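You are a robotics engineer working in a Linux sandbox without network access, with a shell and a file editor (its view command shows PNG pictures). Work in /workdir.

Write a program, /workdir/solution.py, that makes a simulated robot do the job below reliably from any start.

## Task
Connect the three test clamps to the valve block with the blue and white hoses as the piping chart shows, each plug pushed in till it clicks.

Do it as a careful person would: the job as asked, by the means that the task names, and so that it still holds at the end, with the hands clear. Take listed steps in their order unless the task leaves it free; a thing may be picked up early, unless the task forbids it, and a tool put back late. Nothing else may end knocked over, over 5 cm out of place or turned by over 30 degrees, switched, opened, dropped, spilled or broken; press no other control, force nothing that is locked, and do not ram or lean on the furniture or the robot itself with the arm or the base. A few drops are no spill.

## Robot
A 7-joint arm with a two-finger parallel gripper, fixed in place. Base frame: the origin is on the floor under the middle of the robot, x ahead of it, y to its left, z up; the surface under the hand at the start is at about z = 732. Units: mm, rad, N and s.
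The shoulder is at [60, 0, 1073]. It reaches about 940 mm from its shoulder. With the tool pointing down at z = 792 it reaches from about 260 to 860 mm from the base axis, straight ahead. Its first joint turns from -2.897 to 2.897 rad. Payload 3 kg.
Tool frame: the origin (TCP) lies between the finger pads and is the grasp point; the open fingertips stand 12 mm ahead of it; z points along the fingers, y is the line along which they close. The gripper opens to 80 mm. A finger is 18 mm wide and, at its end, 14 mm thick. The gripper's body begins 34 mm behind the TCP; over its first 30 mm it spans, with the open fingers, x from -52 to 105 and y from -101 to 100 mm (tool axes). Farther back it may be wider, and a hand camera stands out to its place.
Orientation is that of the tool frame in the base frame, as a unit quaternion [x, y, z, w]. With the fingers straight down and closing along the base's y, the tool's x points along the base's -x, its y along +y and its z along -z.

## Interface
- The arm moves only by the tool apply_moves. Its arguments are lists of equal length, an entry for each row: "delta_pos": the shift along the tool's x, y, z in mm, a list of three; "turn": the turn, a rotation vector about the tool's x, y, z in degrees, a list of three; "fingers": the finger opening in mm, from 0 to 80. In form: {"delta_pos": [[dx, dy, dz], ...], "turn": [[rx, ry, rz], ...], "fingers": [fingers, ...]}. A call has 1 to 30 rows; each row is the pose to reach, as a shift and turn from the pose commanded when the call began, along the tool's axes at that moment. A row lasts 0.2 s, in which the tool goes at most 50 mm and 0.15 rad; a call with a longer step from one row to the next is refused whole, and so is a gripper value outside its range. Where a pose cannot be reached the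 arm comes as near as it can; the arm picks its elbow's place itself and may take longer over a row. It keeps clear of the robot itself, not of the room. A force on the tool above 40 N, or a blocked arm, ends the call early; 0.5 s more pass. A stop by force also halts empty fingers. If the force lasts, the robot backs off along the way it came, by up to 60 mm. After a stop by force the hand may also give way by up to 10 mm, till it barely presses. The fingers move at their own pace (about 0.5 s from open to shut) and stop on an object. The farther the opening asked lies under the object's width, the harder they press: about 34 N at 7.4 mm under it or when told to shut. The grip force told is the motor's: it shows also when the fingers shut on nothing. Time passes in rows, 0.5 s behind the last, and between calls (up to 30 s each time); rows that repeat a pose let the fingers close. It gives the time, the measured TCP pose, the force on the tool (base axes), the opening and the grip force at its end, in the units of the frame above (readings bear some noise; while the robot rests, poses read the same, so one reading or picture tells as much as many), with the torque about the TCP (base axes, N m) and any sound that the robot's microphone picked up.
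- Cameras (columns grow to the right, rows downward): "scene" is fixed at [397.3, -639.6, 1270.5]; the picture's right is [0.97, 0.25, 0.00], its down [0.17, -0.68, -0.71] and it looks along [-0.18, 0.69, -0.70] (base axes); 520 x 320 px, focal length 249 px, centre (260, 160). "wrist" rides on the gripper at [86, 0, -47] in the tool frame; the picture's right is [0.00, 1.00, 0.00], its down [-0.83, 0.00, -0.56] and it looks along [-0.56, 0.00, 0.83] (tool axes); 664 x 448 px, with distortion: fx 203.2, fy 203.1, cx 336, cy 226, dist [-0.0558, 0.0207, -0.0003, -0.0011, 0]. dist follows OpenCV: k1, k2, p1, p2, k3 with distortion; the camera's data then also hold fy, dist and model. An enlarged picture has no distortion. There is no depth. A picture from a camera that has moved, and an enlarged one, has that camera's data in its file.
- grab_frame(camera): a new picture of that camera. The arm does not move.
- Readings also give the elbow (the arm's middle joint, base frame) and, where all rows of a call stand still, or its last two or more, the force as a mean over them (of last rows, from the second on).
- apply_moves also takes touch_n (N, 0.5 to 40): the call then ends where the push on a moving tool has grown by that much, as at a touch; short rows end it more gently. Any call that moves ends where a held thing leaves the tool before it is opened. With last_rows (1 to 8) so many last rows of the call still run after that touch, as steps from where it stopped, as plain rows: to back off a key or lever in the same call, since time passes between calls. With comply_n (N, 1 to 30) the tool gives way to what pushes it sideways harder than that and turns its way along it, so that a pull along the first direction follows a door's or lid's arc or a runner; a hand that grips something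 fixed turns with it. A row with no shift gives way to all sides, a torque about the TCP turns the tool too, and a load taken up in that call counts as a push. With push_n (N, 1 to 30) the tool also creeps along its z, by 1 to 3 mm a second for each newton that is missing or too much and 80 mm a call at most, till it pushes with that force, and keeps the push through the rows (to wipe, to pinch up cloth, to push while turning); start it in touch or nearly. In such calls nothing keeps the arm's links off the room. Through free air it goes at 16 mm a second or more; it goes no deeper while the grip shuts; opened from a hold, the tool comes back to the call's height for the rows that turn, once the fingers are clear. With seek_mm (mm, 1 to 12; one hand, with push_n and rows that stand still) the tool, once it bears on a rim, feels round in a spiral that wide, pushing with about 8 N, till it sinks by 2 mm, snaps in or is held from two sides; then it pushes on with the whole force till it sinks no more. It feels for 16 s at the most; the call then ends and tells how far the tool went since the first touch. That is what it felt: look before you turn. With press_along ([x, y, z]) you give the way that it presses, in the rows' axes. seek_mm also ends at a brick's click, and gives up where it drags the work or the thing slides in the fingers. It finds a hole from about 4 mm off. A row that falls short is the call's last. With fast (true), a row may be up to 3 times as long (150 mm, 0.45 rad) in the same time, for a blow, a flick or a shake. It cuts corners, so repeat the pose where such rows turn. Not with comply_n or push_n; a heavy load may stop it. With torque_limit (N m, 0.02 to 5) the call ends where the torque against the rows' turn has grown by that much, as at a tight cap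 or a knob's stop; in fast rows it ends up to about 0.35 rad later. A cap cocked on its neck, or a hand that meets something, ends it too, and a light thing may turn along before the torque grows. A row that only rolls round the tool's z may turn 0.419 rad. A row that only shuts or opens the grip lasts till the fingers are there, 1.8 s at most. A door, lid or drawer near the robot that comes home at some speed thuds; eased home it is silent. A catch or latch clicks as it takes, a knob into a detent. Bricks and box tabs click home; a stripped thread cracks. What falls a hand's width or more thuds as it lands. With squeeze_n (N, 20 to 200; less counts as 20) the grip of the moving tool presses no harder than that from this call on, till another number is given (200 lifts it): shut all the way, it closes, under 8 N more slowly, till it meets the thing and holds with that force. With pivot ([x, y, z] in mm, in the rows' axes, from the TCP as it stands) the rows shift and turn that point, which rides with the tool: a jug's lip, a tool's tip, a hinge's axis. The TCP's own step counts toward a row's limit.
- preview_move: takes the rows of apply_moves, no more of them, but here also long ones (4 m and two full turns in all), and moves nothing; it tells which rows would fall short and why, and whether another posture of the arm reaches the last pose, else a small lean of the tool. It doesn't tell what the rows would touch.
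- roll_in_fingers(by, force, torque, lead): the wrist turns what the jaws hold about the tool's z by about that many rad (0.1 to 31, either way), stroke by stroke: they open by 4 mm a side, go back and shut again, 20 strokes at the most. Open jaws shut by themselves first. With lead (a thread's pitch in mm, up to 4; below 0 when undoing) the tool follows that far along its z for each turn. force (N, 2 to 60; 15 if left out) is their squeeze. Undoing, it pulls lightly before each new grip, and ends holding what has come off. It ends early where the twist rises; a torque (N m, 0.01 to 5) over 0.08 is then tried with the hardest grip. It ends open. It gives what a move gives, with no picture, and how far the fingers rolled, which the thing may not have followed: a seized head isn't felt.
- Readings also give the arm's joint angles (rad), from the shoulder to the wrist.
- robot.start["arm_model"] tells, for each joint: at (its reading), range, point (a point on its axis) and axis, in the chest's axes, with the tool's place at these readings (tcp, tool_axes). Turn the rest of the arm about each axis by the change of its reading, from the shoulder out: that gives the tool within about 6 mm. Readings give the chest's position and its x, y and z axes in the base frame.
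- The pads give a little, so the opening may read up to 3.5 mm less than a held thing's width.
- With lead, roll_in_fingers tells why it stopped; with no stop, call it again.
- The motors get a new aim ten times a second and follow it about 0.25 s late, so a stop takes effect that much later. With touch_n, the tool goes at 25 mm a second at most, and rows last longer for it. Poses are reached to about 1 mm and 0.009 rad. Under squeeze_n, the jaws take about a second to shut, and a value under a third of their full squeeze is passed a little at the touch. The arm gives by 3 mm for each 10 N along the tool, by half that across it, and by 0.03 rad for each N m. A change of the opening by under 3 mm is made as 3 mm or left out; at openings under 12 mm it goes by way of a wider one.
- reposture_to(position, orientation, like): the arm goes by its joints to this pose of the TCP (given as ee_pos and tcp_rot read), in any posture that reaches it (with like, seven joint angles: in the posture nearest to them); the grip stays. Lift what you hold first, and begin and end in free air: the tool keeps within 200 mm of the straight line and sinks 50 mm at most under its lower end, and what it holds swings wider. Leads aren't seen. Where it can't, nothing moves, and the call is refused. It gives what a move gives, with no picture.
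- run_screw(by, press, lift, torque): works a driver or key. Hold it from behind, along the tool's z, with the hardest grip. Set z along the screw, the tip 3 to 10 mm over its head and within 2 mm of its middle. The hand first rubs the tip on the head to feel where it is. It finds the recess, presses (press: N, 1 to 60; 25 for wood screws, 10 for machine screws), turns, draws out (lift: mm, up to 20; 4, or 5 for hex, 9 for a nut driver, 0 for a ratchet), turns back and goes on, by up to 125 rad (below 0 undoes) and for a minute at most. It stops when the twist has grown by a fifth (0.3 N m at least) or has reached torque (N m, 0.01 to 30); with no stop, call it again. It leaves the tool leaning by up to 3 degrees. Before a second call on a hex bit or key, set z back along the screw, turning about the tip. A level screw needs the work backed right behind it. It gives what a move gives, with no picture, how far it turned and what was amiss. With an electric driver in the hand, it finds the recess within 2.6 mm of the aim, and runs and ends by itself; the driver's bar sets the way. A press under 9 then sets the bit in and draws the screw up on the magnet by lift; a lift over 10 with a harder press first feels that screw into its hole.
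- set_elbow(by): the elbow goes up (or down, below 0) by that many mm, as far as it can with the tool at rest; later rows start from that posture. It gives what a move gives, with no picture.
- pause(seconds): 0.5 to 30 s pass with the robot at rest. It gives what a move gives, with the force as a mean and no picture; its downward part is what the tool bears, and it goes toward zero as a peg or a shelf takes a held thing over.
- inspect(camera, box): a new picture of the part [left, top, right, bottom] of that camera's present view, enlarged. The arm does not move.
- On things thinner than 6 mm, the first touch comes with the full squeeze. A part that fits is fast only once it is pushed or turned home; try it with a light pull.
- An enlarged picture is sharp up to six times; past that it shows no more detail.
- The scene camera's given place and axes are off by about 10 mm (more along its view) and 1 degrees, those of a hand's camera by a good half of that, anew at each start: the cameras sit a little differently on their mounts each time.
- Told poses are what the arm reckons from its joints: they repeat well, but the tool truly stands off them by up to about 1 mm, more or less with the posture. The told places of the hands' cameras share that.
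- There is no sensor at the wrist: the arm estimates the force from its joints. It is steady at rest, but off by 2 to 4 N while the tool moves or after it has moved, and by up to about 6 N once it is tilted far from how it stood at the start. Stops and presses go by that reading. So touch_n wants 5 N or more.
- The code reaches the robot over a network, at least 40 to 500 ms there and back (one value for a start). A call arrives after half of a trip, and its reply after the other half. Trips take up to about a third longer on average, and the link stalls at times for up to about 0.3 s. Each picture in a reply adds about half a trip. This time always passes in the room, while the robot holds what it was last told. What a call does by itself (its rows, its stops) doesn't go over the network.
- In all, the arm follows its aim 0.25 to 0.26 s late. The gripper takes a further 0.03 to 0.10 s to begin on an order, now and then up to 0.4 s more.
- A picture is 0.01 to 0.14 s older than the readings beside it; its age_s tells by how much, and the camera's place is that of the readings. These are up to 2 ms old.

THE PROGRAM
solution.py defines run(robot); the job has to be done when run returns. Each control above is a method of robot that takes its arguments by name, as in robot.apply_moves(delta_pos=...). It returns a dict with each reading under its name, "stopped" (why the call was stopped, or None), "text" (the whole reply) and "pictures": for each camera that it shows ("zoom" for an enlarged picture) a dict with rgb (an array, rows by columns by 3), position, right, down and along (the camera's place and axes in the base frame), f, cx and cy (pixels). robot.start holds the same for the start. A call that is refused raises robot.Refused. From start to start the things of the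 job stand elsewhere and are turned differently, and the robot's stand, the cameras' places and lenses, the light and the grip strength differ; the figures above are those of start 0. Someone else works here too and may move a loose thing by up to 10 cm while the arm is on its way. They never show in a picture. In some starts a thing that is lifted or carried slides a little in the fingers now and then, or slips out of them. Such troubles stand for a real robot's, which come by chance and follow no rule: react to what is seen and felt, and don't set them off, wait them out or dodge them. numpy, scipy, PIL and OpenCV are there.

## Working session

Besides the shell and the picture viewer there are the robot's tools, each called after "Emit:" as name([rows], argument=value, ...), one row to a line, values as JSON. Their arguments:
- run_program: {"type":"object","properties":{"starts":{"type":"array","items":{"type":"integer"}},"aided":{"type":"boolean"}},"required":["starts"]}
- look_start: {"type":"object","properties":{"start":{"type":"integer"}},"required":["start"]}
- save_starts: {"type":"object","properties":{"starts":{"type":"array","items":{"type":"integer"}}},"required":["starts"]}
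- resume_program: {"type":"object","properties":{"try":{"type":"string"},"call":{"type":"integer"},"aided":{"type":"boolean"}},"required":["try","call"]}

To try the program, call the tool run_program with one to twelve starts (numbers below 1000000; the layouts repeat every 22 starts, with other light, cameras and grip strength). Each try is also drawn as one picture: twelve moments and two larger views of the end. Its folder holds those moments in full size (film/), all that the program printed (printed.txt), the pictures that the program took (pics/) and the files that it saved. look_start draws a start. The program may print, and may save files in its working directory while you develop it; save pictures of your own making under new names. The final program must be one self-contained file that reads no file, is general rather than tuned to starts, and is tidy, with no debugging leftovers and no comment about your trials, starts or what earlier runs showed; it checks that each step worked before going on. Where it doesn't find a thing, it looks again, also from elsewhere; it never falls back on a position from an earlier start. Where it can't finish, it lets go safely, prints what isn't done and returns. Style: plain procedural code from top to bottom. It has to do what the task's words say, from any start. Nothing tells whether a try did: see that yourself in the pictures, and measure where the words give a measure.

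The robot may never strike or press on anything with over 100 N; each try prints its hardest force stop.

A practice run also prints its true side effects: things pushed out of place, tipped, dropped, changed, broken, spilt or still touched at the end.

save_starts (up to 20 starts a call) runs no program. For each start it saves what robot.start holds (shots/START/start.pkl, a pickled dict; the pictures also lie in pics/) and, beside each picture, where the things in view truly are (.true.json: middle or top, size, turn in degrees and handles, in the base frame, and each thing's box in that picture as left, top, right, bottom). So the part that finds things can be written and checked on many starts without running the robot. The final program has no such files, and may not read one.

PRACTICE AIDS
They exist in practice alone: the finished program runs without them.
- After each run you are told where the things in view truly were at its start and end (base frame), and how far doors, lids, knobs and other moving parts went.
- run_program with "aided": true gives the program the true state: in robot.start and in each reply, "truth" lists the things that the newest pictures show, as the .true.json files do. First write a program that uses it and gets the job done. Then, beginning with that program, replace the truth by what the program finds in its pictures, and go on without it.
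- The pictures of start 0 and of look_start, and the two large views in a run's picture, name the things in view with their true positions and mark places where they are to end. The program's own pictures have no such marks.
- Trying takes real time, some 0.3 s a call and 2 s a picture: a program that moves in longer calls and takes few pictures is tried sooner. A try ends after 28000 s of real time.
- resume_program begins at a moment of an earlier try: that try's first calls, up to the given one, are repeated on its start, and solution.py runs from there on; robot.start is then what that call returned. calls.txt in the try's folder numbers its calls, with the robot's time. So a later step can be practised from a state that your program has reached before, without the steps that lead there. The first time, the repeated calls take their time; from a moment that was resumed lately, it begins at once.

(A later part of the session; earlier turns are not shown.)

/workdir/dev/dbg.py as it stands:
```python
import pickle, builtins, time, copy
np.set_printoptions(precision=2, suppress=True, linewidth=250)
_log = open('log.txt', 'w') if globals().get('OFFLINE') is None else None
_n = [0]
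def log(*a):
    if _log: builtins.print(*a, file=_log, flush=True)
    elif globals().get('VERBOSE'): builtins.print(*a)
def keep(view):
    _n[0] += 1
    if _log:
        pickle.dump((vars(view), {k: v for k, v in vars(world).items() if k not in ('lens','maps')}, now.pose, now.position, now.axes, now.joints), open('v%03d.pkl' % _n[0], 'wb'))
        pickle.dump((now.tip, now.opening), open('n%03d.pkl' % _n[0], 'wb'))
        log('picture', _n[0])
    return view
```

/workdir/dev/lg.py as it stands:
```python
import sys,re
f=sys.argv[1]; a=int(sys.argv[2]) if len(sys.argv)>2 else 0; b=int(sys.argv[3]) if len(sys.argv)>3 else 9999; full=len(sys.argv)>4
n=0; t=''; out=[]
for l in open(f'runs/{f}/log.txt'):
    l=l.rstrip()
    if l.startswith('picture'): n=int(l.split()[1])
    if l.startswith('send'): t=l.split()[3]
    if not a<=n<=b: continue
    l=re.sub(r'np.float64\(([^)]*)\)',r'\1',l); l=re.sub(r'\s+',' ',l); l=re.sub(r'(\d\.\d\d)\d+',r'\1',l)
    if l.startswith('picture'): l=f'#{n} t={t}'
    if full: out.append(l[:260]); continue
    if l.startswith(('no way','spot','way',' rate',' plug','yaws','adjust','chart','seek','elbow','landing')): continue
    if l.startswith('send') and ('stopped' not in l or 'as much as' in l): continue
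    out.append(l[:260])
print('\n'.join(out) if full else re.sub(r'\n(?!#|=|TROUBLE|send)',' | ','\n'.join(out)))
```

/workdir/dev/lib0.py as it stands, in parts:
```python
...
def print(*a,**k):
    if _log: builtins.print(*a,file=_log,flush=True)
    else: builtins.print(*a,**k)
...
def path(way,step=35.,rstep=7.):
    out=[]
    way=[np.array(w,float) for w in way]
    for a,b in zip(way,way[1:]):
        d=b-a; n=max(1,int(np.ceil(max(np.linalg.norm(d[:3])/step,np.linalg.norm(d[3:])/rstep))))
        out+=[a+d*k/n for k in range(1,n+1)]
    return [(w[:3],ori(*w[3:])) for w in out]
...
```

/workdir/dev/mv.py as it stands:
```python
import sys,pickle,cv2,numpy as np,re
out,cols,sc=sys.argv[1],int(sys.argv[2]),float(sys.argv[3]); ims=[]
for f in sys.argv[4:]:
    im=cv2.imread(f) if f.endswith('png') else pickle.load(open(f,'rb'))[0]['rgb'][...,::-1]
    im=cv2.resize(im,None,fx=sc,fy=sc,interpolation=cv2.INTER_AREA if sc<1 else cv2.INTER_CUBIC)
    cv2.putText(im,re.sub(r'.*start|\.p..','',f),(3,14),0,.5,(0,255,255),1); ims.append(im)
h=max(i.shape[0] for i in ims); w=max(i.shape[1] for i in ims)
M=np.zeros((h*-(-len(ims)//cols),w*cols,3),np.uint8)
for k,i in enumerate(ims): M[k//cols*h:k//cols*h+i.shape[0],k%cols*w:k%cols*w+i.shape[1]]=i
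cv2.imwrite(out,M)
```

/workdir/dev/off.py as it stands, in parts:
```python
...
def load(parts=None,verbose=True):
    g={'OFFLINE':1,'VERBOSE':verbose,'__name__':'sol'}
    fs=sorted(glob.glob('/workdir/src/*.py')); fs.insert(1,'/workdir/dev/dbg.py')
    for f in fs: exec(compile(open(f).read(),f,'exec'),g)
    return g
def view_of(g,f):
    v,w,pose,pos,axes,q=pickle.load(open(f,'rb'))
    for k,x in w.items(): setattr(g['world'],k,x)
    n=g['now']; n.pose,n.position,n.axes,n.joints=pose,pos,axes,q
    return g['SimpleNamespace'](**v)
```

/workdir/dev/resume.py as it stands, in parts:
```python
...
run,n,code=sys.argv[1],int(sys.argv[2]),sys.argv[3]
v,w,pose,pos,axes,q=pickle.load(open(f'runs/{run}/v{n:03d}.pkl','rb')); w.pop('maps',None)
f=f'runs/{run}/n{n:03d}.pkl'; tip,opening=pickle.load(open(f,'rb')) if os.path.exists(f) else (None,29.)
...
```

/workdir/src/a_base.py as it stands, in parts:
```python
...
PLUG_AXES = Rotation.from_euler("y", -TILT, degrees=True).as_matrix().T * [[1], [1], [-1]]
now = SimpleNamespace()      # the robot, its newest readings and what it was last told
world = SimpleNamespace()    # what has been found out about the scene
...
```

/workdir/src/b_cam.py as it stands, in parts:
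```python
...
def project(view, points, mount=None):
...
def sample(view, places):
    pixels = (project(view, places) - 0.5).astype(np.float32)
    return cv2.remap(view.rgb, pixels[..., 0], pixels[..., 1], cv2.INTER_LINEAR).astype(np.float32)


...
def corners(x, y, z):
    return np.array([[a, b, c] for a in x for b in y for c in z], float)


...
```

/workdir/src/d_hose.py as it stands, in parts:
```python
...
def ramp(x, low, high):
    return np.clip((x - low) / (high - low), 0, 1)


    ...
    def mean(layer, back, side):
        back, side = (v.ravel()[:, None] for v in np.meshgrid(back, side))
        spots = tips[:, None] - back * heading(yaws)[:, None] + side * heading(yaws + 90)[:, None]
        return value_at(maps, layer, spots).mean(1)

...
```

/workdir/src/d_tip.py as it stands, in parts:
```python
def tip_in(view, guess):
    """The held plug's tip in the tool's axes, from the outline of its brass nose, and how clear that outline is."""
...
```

View /workdir/v/a.png

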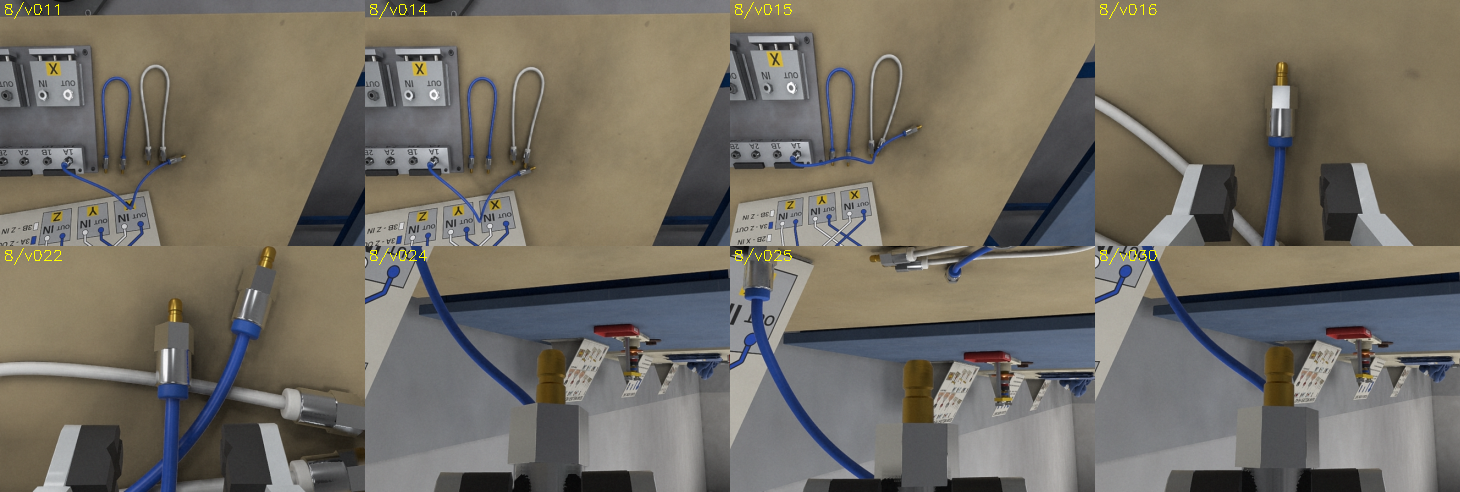

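```bash
cd /workdir && python3 dev/lg.py 021_start8 23 24 f | cut -c1-200 | grep -v "^way\|^ plug white" | cut -c1-150; python3 dev/lg.py 021_start8 29 30 f | cut -c1-150| head -24; python3 dev/lg.py 021_start8 51 66 | cut -c1-330; python3 dev/mv.py v/a.png 4 0.55 runs/021_start8/v0{23,26,28,29,31,35,44,47}.pkl
```

```text
#23 t=299.1
held 38.6 1.2 -10.5 (-12.0) clear 0.85 width 14.5
yaws Y OUT [[250.0, 8.7, 0.2], [235.0, 8.7, 1.0], [285.0, 8.7, 1.5], [220.0, 12.2, 1.8]]
send 30 t 307.0 to [568.01 114.03 961.33 249.77 -23. 0. ] err [ 1.39 -2.53 -2.83] F [ 0.3 -0.3 -0.9] w 14.6 q [-0.04 0.03 0.2 2.4 0.64 0.61 -1.57]
send 4 t 308.7 to [535.24 12.76 955.79 249.77 -43. 0. ] err [ 0.86 -2.66 -2.69] F [ 0.4 -0.3 -2.1] w 14.6 q [-0.21 -0.02 0.04 2.49 1.09 0.87 -2.21]
#24 t=308.7
held 39.6 0.5 -13.0 (-12.0) clear 0.85 width 14.6
send 9 t 312.0 to [534.3 12.36 830.39 249.77 -43. 0. ] err [ 1.4 -1.46 -3.69] F [-0.25 0.38 0.31] w 14.5 q [-0.2 0.31 0.06 2.42 1.33 0.74 -2.54]
send 3 t 313.4 to [534.3 12.36 818.39 249.77 -43. 0. ] err [ 1.1 -1.36 4.81] F [1.6 0.8 0.4] w 14.5 q [-0.2 0.33 0.06 2.42 1.33 0.74 -2.55] stopped in
depth 1.1
seek 331.5 [-2.2 2.5 -7. ] [ 1.18 -1.42 7.88] : [4.53, -1.04] | the tool went since the first touch: [-2.1, 2.4, -6.9] | chest position: [-0.3, -0.1, 
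depth 7.6 moved [-0.69 -1.42]
send 5 t 333.4 to [533.2 13.5 808.89 249.77 -43. 0. ] err [1.3 0.4 6.31] F [-1.24 2.91 28.6 ] w 14.5 q [-0.21 0.35 0.07 2.42 1.37 0.74 -2.59]
depth 9.0 [-1. 3. 28.]
send 8 t 335.9 to [532.92 14.22 807.39 249.77 -43. 0. ] err [ 1.58 -0.42 7.61] F [-1.71 1.28 31.69] w 14.5 q [-0.21 0.35 0.07 2.42 1.37 0.73 -2.59]
depth 9.2 [-1. 1. 31.]
send 8 t 338.4 to [532.5 14.48 805.89 249.77 -43. 0. ] err [ 1.8 -0.68 8.81] F [-0.4 2.51 33.84] w 14.5 q [-0.21 0.35 0.07 2.42 1.37 0.73 -2.6 ]
depth 9.5 [-0. 2. 34.]
send 8 t 340.9 to [532.46 15.09 804.89 249.77 -43. 0. ] err [ 1.64 -1.19 9.11] F [-1. 0.93 35.89] w 14.6 q [-0.21 0.35 0.07 2.42 1.37 0.73 -2.6 ]
depth 10.2 [-1. 1. 36.]
send 8 t 343.4 to [532.24 15.25 804.39 249.77 -43. 0. ] err [ 1.96 -1.35 9.41] F [-0.58 1.21 36.14] w 14.6 q [-0.21 0.35 0.07 2.42 1.37 0.73 -2.6 ]
depth 10.4 [-0. 1. 36.]
send 1 t 344.6 to [534.2 13.9 813.8 249.77 -43. 0. ] err [0.2 0.2 0.1] F [ 0.9 2.3 12.3] w 14.6 q [-0.2 0.35 0.07 2.42 1.37 0.72 -2.58]
send 9 t 348.8 to [534.2 13.9 890.79 249.77 -43. 0. ] err [-0.9 0.6 -3.09] F [1. 2. 1.2] w 14.6 q [-0.2 0.14 0.06 2.48 1.22 0.78 -2.38]
#29 t=435.9
held 38.3 1.2 -2.7 (-10.7) clear 0.84 width 14.5
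yaws Y OUT [[250.0, 8.4, 0.2], [235.0, 8.4, 1.0], [285.0, 8.4, 1.5], [220.0, 11.4, 1.8]]
way 4 of 96 cost 4.1 step 0.30 margin 0.54 ends [-0.19 0.36 0.06 2.41 1.37 0.72 -2.58]
send 29 t 443.3 to [535.69 13.98 955.79 249.77 -43. 0. ] err [-1.99 -0.08 -1.29] F [ 1.3 2. -0.2] w 14.5 q [-0.16 -0.03 0. 2.5 1.09 0.85 -2.21]
#30 t=443.3
held 39.5 0.2 -8.7 (-10.7) clear 0.83 width 14.5
send 9 t 446.6 to [535.24 15.64 830.29 249.77 -43. 0. ] err [-1.74 0.36 -1.29] F [-0.99 0.63 -0.66] w 14.5 q [-0.15 0.3 0.03 2.44 1.36 0.73 -2.55]
send 3 t 448.3 to [535.24 15.64 818.29 249.77 -43. 0. ] err [-0.44 -1.24 3.11] F [-1.5 -0.9 2.5] w 14.6 q [-0.15 0.32 0.03 2.43 1.37 0.73 -2.56] stopp
depth 2.9
seek 461.0 [-5.2 -7.7 -2.8] [ 1.77 -1.44 7.21] : [4.53, -1.04] | the tool went since the first touch: [-4.9, -7.9, -1.3] | chest position: [0.3, -0.3,
depth 5.7 moved [10.34 -2.2 ]
send 6 t 463.1 to [529.6 6.7 808.79 249.77 -43. 0. ] err [-0.5 -2.4 5.61] F [ 8.88 -8.54 21.61] w 14.6 q [-0.18 0.34 0.02 2.43 1.36 0.75 -2.59]
depth 9.8 [10. -9. 22.]
send 8 t 465.6 to [531.6 4.7 807.29 249.77 -43. 0. ] err [-1.8 -1.8 5.81] F [ 1.9 -8.16 23.61] w 14.6 q [-0.18 0.35 0.02 2.42 1.34 0.76 -2.59]
depth 11.1 [ 3. -9. 24.]
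send 8 t 468.1 to [532.43 2.7 805.79 249.77 -43. 0. ] err [-3.03 -1.9 6.01] F [-0.57 -8.64 24.93] w 14.6 q [-0.18 0.35 0.02 2.41 1.33 0.77 -2.58]
depth 12.4 [ 0. -9. 26.]
send 8 t 470.6 to [532.55 0.7 804.79 249.77 -43. 0. ] err [-3.55 -1.7 4.01] F [ -0.94 -10.08 19.98] w 14.6 q [-0.19 0.36 0.02 2.41 1.33 0.77 -2.59]
depth 15.4 [ 0. -11. 21.]
send 8 t 473.1 to [532.56 -1.3 804.29 249.77 -43. 0. ] err [-3.36 -0.5 3.51] F [-0.57 -7.69 20.84] w 14.6 q [-0.19 0.37 0.01 2.41 1.33 0.77 -2.59]
depth 16.4 [ 0. -8. 22.]
send 1 t 474.2 to [529.2 -1.8 807.8 249.77 -43. 0. ] err [-0.8 0.5 0.2] F [10. -6.1 7.7] w 14.6 q [-0.19 0.36 0.02 2.42 1.35 0.76 -2.6 ]
send 10 t 478.6 to [529.2 -1.8 890.79 249.77 -43. 0. ] err [-3.3 4.1 -3.69] F [ 1.2 0.2 -0.6] w 14.6 q [-0.18 0.13 -0. 2.49 1.18 0.82 -2.38]
#51 t=751.3 | held 37.7 0.2 -8.4 (-10.4) clear 0.82 width 14.6
#52 t=758.8 | held 39.0 -1.1 -14.4 (-10.4) clear 0.88 width 14.6 | depth 3.8 | depth 8.3 moved [-4.32 1.46] | depth 9.5 [-8. -1. 19.] | depth 9.8 [-2. 1. 19.] | depth 10.2 [-3. 1. 22.] | depth 10.4 [-2. -0. 24.] | depth 10.4 [-0. 2. 23.]
#53 t=792.9 | held 39.0 -0.4 -8.5 (-13.2) clear 0.83 width 14.6 | depth 4.6 | depth 9.2 [-6. 1. 19.] | depth 9.6 [-3. 3. 20.] | depth 10.2 [-1. 2. 22.] | depth 10.4 [-0. 2. 25.] | depth 10.6 [-0. 0. 24.]
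#54 t=814.5 | held 39.0 -0.4 -11.9 (-9.9) clear 0.82 width 14.6 | depth 4.2 | depth 8.6 [-4. 4. 23.] | depth 8.8 [-1. 3. 25.] | depth 9.1 [-2. 2. 30.] | depth 9.4 [-0. 1. 29.] | depth 9.6 [-1. 1. 31.]
TROUBLE the plug did not click into port Y IN
#55 t=861.0
#56 t=867.7 | close [-4.19 0.02 0. ] 2.0 2.59 | took high -1.3 width 16.9
#57 t=874.7 | held 34.6 1.1 6.2 (-7.0) clear 0.82 width 16.9
TROUBLE the plug does not sit well in the fingers
#58 t=892.1
#59 t=898.4 | close [ 0.38 -0.27 0. ] -2.0 3.30 | took high 2.9 width 14.5
#60 t=905.7 | held 38.7 0.2 -7.2 (-11.2) clear 0.81 width 14.5
#61 t=913.2 | held 40.7 -0.2 -15.2 (-11.2) clear 0.87 width 14.4 | depth 4.3 | depth 8.2 [-5. 1. 22.] | depth 10.1 [-2. 0. 20.] | depth 10.8 [-2. -1. 23.] | depth 11.0 [-1. 1. 26.] | depth 11.3 [-1. -1. 26.]
#62 t=935.6 | held 35.4 -0.2 -16.0 (-14.0) clear 0.84 width 14.5 | depth 1.5 | depth 4.3 moved [ 1.62 -0.12] | depth 7.0 [-7. -1. 27.] | depth 8.2 [-4. -3. 26.] | depth 8.9 [-4. -2. 27.] | depth 10.0 [-3. -3. 26.] | depth 12.4 [-3. -9. 21.]
#63 t=972.8 | held 27.4 -0.2 -29.4 (-15.4) clear 0.60 width 14.5
TROUBLE the plug does not sit well in the fingers
#64 t=997.7
#65 t=1003.8
#66 t=1010.9
```

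View /workdir/v/a.png

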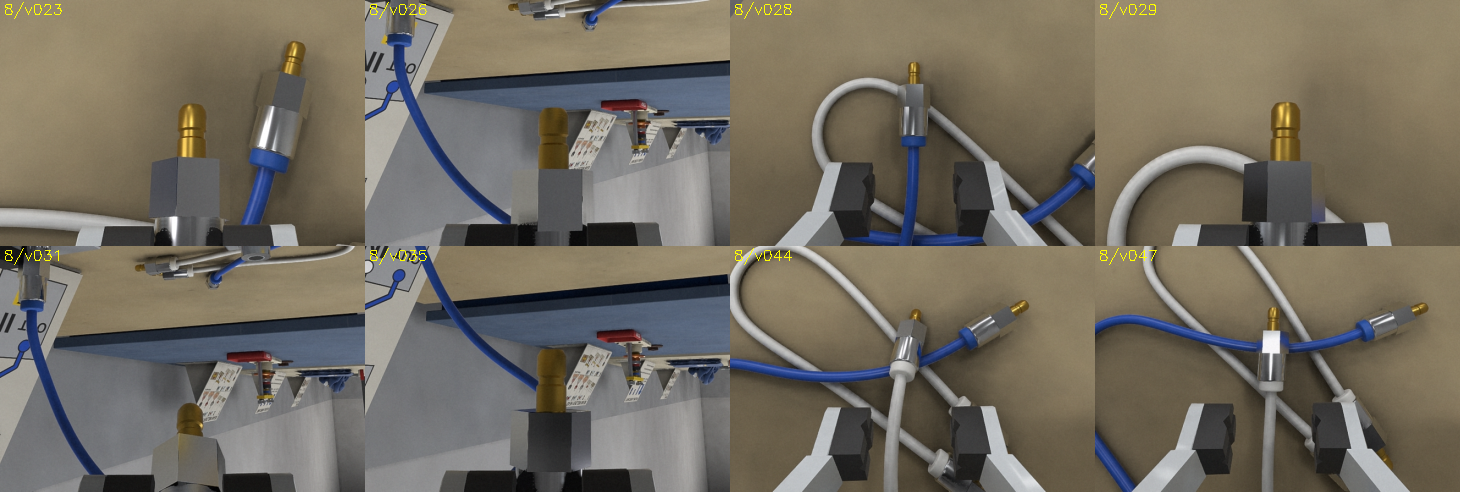

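```bash
cd /workdir && cat dev/off.py; cat dev/t9.py; python3 - <<'E'
import glob,re
for f in sorted(glob.glob('runs/0[12]*/log.txt')):
    L=open(f).read().split('\n'); st=None
    for i,l in enumerate(L):
        if l.startswith('====='): name=l[6:]
        if l.startswith('landing'): st=(l.split()[1],name)
        if 'snap' in l and st and len(st)==2: st=st+(1,)
        if st and len(st)==3 and l.startswith('  plug '+st[1].split()[-1]) and 'False' in l:
            print(f[5:15],st[:2],re.sub(r'\s+',' ',l)); st=None
E
```

```text
import glob,pickle,sys
def load(parts=None,verbose=True):
    g={'OFFLINE':1,'VERBOSE':verbose,'__name__':'sol'}
    fs=sorted(glob.glob('/workdir/src/*.py')); fs.insert(1,'/workdir/dev/dbg.py')
    for f in fs: exec(compile(open(f).read(),f,'exec'),g)
    return g
def view_of(g,f):
    v,w,pose,pos,axes,q=pickle.load(open(f,'rb'))
    for k,x in w.items(): setattr(g['world'],k,x)
    n=g['now']; n.pose,n.position,n.axes,n.joints=pose,pos,axes,q
    return g['SimpleNamespace'](**v)
import sys; sys.path.insert(0,'dev')
from off import *
g=load(); globals().update(g)
ims=[]
for f in sys.argv[1:]:
    v=view_of(g,f); now.tilt=47.; A=plug_axes(); nom=np.array([38.5,0,-8.3])@A
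    tip,c=tip_in(v,nom); print(f,(tip-nom)@A.T,round(c,2))
    P=project(v,now.position+(tip+np.array([[0,-3.3,0],[0,3.3,0],[-13,3.3,0],[-13,-3.3,0]])@A)@now.axes.T)
    im=np.ascontiguousarray(v.rgb[...,::-1]); 
    w=ramp(np.log((v.rgb[...,0]+8.)/(v.rgb[...,2]+8.))-world.table_warmth,.1,.9); w=np.dstack([w*255]*3).astype(np.uint8)
    cv2.polylines(im,[np.round((P-.5)*16).astype(np.int32)],True,(0,0,255),1,shift=4)
    x,y=P.mean(0).astype(int); ims.append(np.vstack([cv2.getRectSubPix(i,(140,180),(float(x),float(y))) for i in (im,w)]))
cv2.imwrite('v/a.png',np.hstack(ims))
016_start0 ('[', '1A Y OUT blue')  plug blue [ 66.89 423.91 8. ] yaw 102 score 2.3 len 390 False
017_start0 ('[', '1A Y OUT blue')  plug blue [ 81.84 412.61 8. ] yaw 105 score 2.3 len 385 False
017_start0 ('[', '1B Y IN white')  plug white [ 87.59 372.51 8. ] yaw 108 score 2.7 len 395 False
018_start0 ('115.0', '1A Y OUT blue')  plug blue [ 3.4 397.14 8. ] yaw 126 score 2.4 len 370 False
018_start0 ('100.0', '1B Y IN white')  plug white [-12.15 376.32 8. ] yaw 118 score 2.9 len 365 False
018_start0 ('90.0', 'X OUT 2A blue')  plug blue [-58.97 422.75 8. ] yaw 105 score 2.8 len 375 False
018_start0 ('90.0', 'X IN 2B white')  plug white [-71.62 169.58 8. ] yaw -97 score 2.0 len 125 False
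018_start1 ('115.0', '1A Y OUT blue')  plug blue [ 27.31 380.47 8. ] yaw 129 score 2.7 len 360 False
018_start1 ('90.0', '1B Y IN white')  plug white [ 92.25 367.22 8. ] yaw 74 score 2.7 len 395 False
018_start3 ('90.0', '1A Y OUT blue')  plug blue [ 66.26 378.15 8. ] yaw 116 score 2.4 len 395 False
018_start3 ('90.0', '1B Y IN white')  plug white [ 70.94 370.45 8. ] yaw 103 score 2.7 len 360 False
018_start3 ('90.0', 'X OUT 2A blue')  plug blue [-62.39 435.01 8. ] yaw 104 score 2.7 len 395 False
018_start3 ('90.0', 'X IN 2B white')  plug white [-45.76 373.64 8. ] yaw 98 score 2.7 len 395 False
018_start3 ('-75.0', 'Z OUT 3A blue')  plug blue [ 55.84 -303.73 8. ] yaw -83 score 2.5 len 395 False
018_start3 ('-75.0', 'Z IN 3B white')  plug white [ 52.38 -250.47 8. ] yaw -82 score 2.7 len 270 False
018_start8 ('100.0', '1A Y OUT blue')  plug blue [-30.81 432.16 8. ] yaw 116 score 2.8 len 380 False
018_start8 ('105.0', '1B Y IN white')  plug white [ 5.77 353.54 8. ] yaw 97 score 2.6 len 395 False
018_start8 ('90.0', 'X OUT 2A blue')  plug blue [-44.47 374.63 8. ] yaw 110 score 2.6 len 395 False
018_start8 ('90.0', 'X IN 2B white')  plug white [-63.93 351.68 8. ] yaw 110 score 2.6 len 385 False
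021_start0 ('115.0', '1A Y OUT blue')  plug blue [-13.64 350.67 8. ] yaw 141 score 2.9 len 360 False inf
021_start0 ('100.0', '1B Y IN white')  plug white [ 18.74 351.4 8. ] yaw 119 score 2.9 len 360 False inf
021_start1 ('115.0', '1A Y OUT blue')  plug blue [ 62.97 245.76 8. ] yaw 28 score 2.9 len 310 False 145.0
021_start5 ('115.0', '1A Y OUT blue')  plug blue [192.9 165.04 8. ] yaw 14 score 2.9 len 395 False 73.33333333333333
021_start8 ('100.0', '1A Y OUT blue')  plug blue [ 67.81 399.5 8. ] yaw 111 score 2.6 len 130 False inf
021_start8 ('105.0', '1B Y IN white')  plug white [-10.08 368.73 8. ] yaw 125 score 2.1 len 365 False 26.666666666666668
```

```bash
cd /workdir && cat > dev/t10.py <<'E'
import sys; sys.path.insert(0,'dev')
from off import *
g=load(); globals().update(g)
ims=[]
for f in sys.argv[1:]:
    f='runs/'+f.replace(':','/v')+'.pkl'
    v=view_of(g,f); tip0=pickle.load(open(f.replace('/v','/n'),'rb'))[0]
    tip,c=tip_in(v,tip0); print(f,PLUG_AXES@tip,round(c,2))
    o,a=np.mgrid[3:-34:-0.08,-11:11:0.08]
    P=tip+o[...,None]*PLUG_AXES[0]+a[...,None]*PLUG_AXES[1]
    im=np.ascontiguousarray(sample(v,now.position+P@now.axes.T)[...,::-1].clip(0,255).astype(np.uint8))
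    for k in (0,13,25): cv2.line(im,(0,int((k+3)/.08)),(30,int((k+3)/.08)),(0,0,255),1)
    cv2.putText(im,f[9:],(3,14),0,.5,(0,255,255),1)
    ims.append(im)
cv2.imwrite('v/a.png',np.hstack(ims))
E
python3 dev/t10.py 021_start8:024 021_start8:035 021_start8:052 021_start8:040 021_start8:030 021_start0:014
```

```text
runs/021_start8/v024.pkl [ 39.6    0.5  -13.01] 0.85
runs/021_start8/v035.pkl [ 40.2   -0.05 -10.31] 0.84
runs/021_start8/v052.pkl [ 39.    -1.15 -14.41] 0.88
runs/021_start8/v040.pkl [39.1   0.1  -7.71] 0.82
runs/021_start8/v030.pkl [39.5   0.25 -8.71] 0.83
runs/021_start0/v014.pkl [39.5  -0.2  -8.56] 0.84
```

View /workdir/v/a.png

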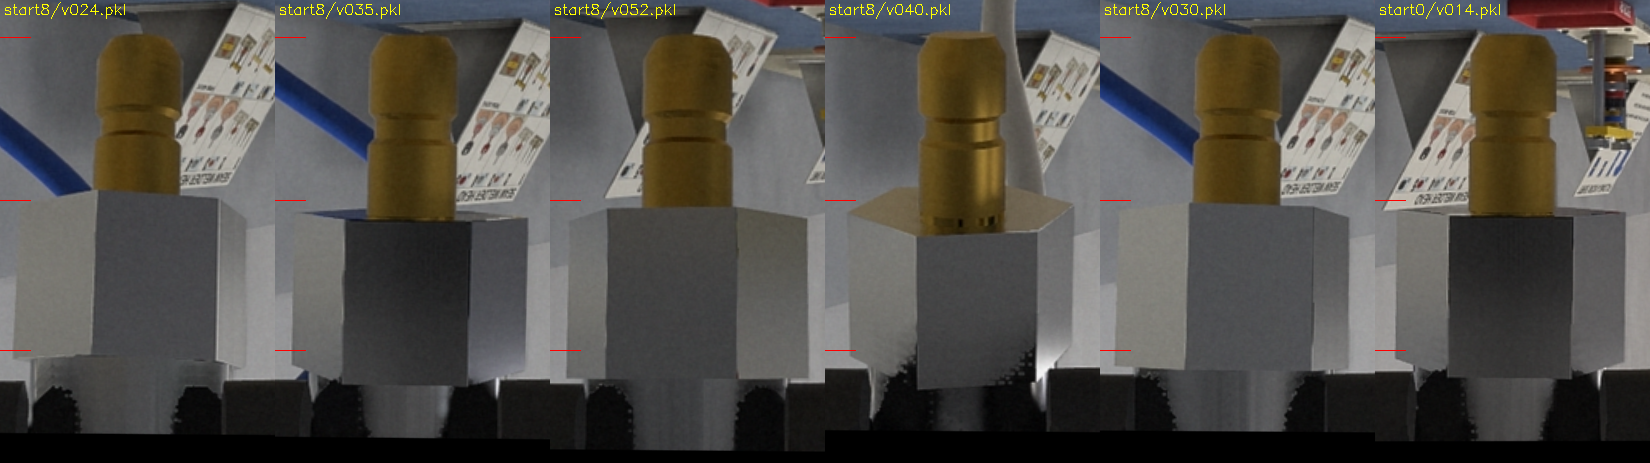

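```bash
cd /workdir && cat > dev/t11.py <<'E'
import sys,re; sys.path.insert(0,'dev')
from off import *
g=load(); globals().update(g)
def vis(v,tip):
    rgb=cv2.GaussianBlur(v.rgb.astype(np.float32),(0,0),1.0)
    brass=ramp(np.log((rgb[...,0]+8)/(rgb[...,2]+8))-world.table_warmth,0.0,0.7)
    backs=np.arange(8,19,0.1)
    P=tip+corners(-backs,np.linspace(-2,2,5),(0,))@PLUG_AXES
    p=project(v,now.position+P@now.axes.T)-.5
    b=ndimage.map_coordinates(brass,[p[:,1],p[:,0]],order=1).reshape(-1,5).mean(1)
    return backs[np.cumsum(b-0.5).argmax()]
for run in sys.argv[1:]:
    txt=open(f'runs/{run}/log.txt').read().split('picture ')[1:]
    prev=None
    for t in txt:
        n=int(t.split()[0]); L=t.split('\n')
        if not any(l.startswith('held') for l in L): continue
        f=f'runs/{run}/v{n:03d}.pkl'; v=view_of(g,f)
        tip,c=tip_in(v,np.array([38.5,0,-8.3])@PLUG_AXES); o=PLUG_AXES@tip; lv=vis(v,tip)
        d=[re.sub(r'\s+',' ',l[6:]) for l in L if l.startswith('depth')]
        if d: print(run[4:],n,'prev L %.1f near %.1f |'%prev,'L %.1f'%lv,o.round(1),len([x for x in d if '[' in x and 'moved' not in x]),[x.split('moved')[1] for x in d if 'moved' in x],'SNAP' if 'snap' in t else 'fail '+d[-1])
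        prev=lv,o[2]
E
python3 dev/t11.py 021_start8 021_start0 021_start1 021_start5 018_start3 018_start8
```

```text
start8 10 prev L 13.9 near -5.6 | L 15.5 [ 36.2  -0.4 -12.3] 5 [' [ 3.37 -2.89]'] SNAP
start8 24 prev L 11.9 near -10.5 | L 12.3 [ 39.7   0.5 -14.3] 5 [' [-0.69 -1.42]'] fail 10.4 [-0. 1. 36.] 
start8 25 prev L 12.3 near -14.3 | L 13.8 [ 38.1   0.1 -12.3] 5 [] fail 8.7 [-1. 0. 35.] 
start8 26 prev L 13.8 near -12.3 | L 13.4 [ 37.8   0.  -10.3] 5 [] fail 8.4 [-2. -0. 34.] 
start8 30 prev L 12.3 near -2.8 | L 13.1 [39.5  0.2 -8.5] 5 [' [10.34 -2.2 ]'] fail 16.4 [ 0. -8. 22.] 
start8 35 prev L 13.5 near -4.5 | L 14.3 [40.   0.  -8.3] 3 [] SNAP
start8 40 prev L 14.5 near -2.3 | L 15.4 [39.   0.1 -6.5] 5 [' [4.88 0.6 ]'] fail 11.7 [-2. -0. 18.] 
start8 41 prev L 15.4 near -6.5 | L 14.5 [ 37.7   0.  -12.3] 5 [] fail 12.0 [-1. 1. 17.] 
start8 42 prev L 14.5 near -12.3 | L 14.8 [ 36.6  -0.5 -14.3] 4 [] SNAP
start8 52 prev L 12.6 near -8.6 | L 13.4 [ 39.   -1.2 -14.3] 5 [' [-4.32 1.46]'] fail 10.4 [-0. 2. 23.] 
start8 53 prev L 13.4 near -14.3 | L 14.0 [ 39.2  -0.5 -10.3] 5 [] fail 10.6 [-0. 0. 24.] 
start8 54 prev L 14.0 near -10.3 | L 13.8 [38.8 -0.2 -9. ] 5 [] fail 9.6 [-1. 1. 31.] 
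start8 61 prev L 12.3 near -7.3 | L 13.2 [ 40.6  -0.2 -14.3] 5 [] fail 11.3 [-1. -1. 26.] 
start8 62 prev L 13.2 near -14.3 | L 12.8 [ 35.5  -0.2 -18.3] 5 [' [ 1.62 -0.12]'] fail 12.4 [-3. -9. 21.] 
start0 10 prev L 13.3 near -4.8 | L 14.5 [ 39.4   0.  -12.3] 3 [] SNAP
start0 14 prev L 13.4 near -4.5 | L 14.7 [ 39.9  -0.2 -12.3] 2 [] SNAP
start0 18 prev L 13.1 near -2.3 | L 14.4 [ 38.9   0.1 -10.3] 3 [] SNAP
start0 22 prev L 13.5 near -4.6 | L 14.4 [ 37.3  -0.4 -10.3] 2 [' [-0.09 0.08]'] SNAP
start1 10 prev L 13.4 near -4.8 | L 14.4 [ 41.3  -0.2 -10.3] 4 [' [-2.37 0.57]'] SNAP
start1 14 prev L 13.3 near -3.3 | L 14.4 [ 40.3   0.5 -10.3] 2 [] SNAP
start5 10 prev L 12.7 near -2.0 | L 13.9 [ 39.8  -0.2 -10.3] 2 [' [-0.02 0.67]'] SNAP
start3 10 prev L 12.9 near -3.5 | L 13.4 [39.8  1.  -5. ] 0 [' [ 3.65 -0.24]'] SNAP
start3 15 prev L 13.1 near -1.3 | L 13.4 [43.7  0.2 -2.5] 0 [] SNAP
start3 21 prev L 13.1 near -3.8 | L 13.5 [40.4  0.6 -4.6] 0 [' [ 2.05 -0.17]'] SNAP
start3 26 prev L 12.8 near -0.5 | L 13.8 [37.7  0.9 -4.5] 0 [] SNAP
start3 31 prev L 12.0 near -2.3 | L 13.7 [40.   0.6 -4.5] 0 [' [1.1 1.78]'] SNAP
start3 37 prev L 13.6 near -2.3 | L 13.5 [39.5  0.9 -2.5] 0 [' [ 1. -0.04]'] SNAP
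start3 43 prev L 13.1 near -3.3 | L 13.8 [38.8  0.8 -6.6] 0 [' [ 1.82 -0.13]'] SNAP
start3 51 prev L 13.7 near -2.5 | L 13.9 [38.2  0.9 -4.5] 0 [] fail 10.3 
start3 52 prev L 13.9 near -4.5 | L 14.1 [38.2  0.4 -3. ] 0 [' [1.57 1.38]'] fail 10.2 
start3 53 prev L 14.1 near -3.0 | L 14.2 [38.5  0.6 -6.3] 0 [' [2.34 0.42]'] SNAP
start3 58 prev L 12.9 near -1.0 | L 13.8 [40.2  0.6 -6.3] 0 [' [ 1.36 -0.12]'] SNAP
start3 65 prev L 11.9 near -6.3 | L 12.5 [ 40.5  -0.5 -10.5] 0 [' [-5.09 -0.47]'] fail 14.1 
start3 70 prev L 13.1 near -2.8 | L 13.9 [40.4  0.5 -6.5] 0 [' [1.7 0.41]'] SNAP
start3 76 prev L 13.0 near -3.0 | L 14.3 [41.9  0.1 -5.3] 0 [] fail 13.2 
start3 77 prev L 14.3 near -5.3 | L 14.3 [39.6  0.5 -8.3] 0 [] SNAP
start3 90 prev L 13.1 near -0.5 | L 14.3 [39.6  0.6 -8.3] 0 [] SNAP
start8 10 prev L 13.4 near -3.8 | L 14.4 [ 39.8  -0.2 -10.3] 0 [' [ 3.68 -0.5 ]'] SNAP
start8 15 prev L 13.2 near -0.8 | L 14.5 [40.8  0.6 -8.3] 0 [' [ 3.24 -0.44]'] SNAP
start8 20 prev L 13.5 near -2.3 | L 14.2 [39.7  0.5 -6.3] 0 [' [ 2.57 -1.11]'] SNAP
start8 27 prev L 13.5 near -0.8 | L 14.9 [39.4  0.5 -8.3] 0 [' [ 2.5 -1. ]'] SNAP
start8 33 prev L 13.4 near -2.3 | L 14.4 [39.3  0.4 -8.3] 0 [' [2.67 0.16]'] SNAP
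start8 38 prev L 13.5 near -1.0 | L 14.5 [39.9  0.5 -8.3] 0 [' [ 2.24 -0.6 ]'] SNAP
start8 44 prev L 13.5 near -1.5 | L 14.4 [39.2  0.4 -6.6] 0 [' [ 2.59 -0.49]'] fail 10.8 
start8 45 prev L 14.4 near -6.6 | L 14.1 [38.3  0.2 -8.3] 0 [' [ 3.59 -0.1 ]'] SNAP
```

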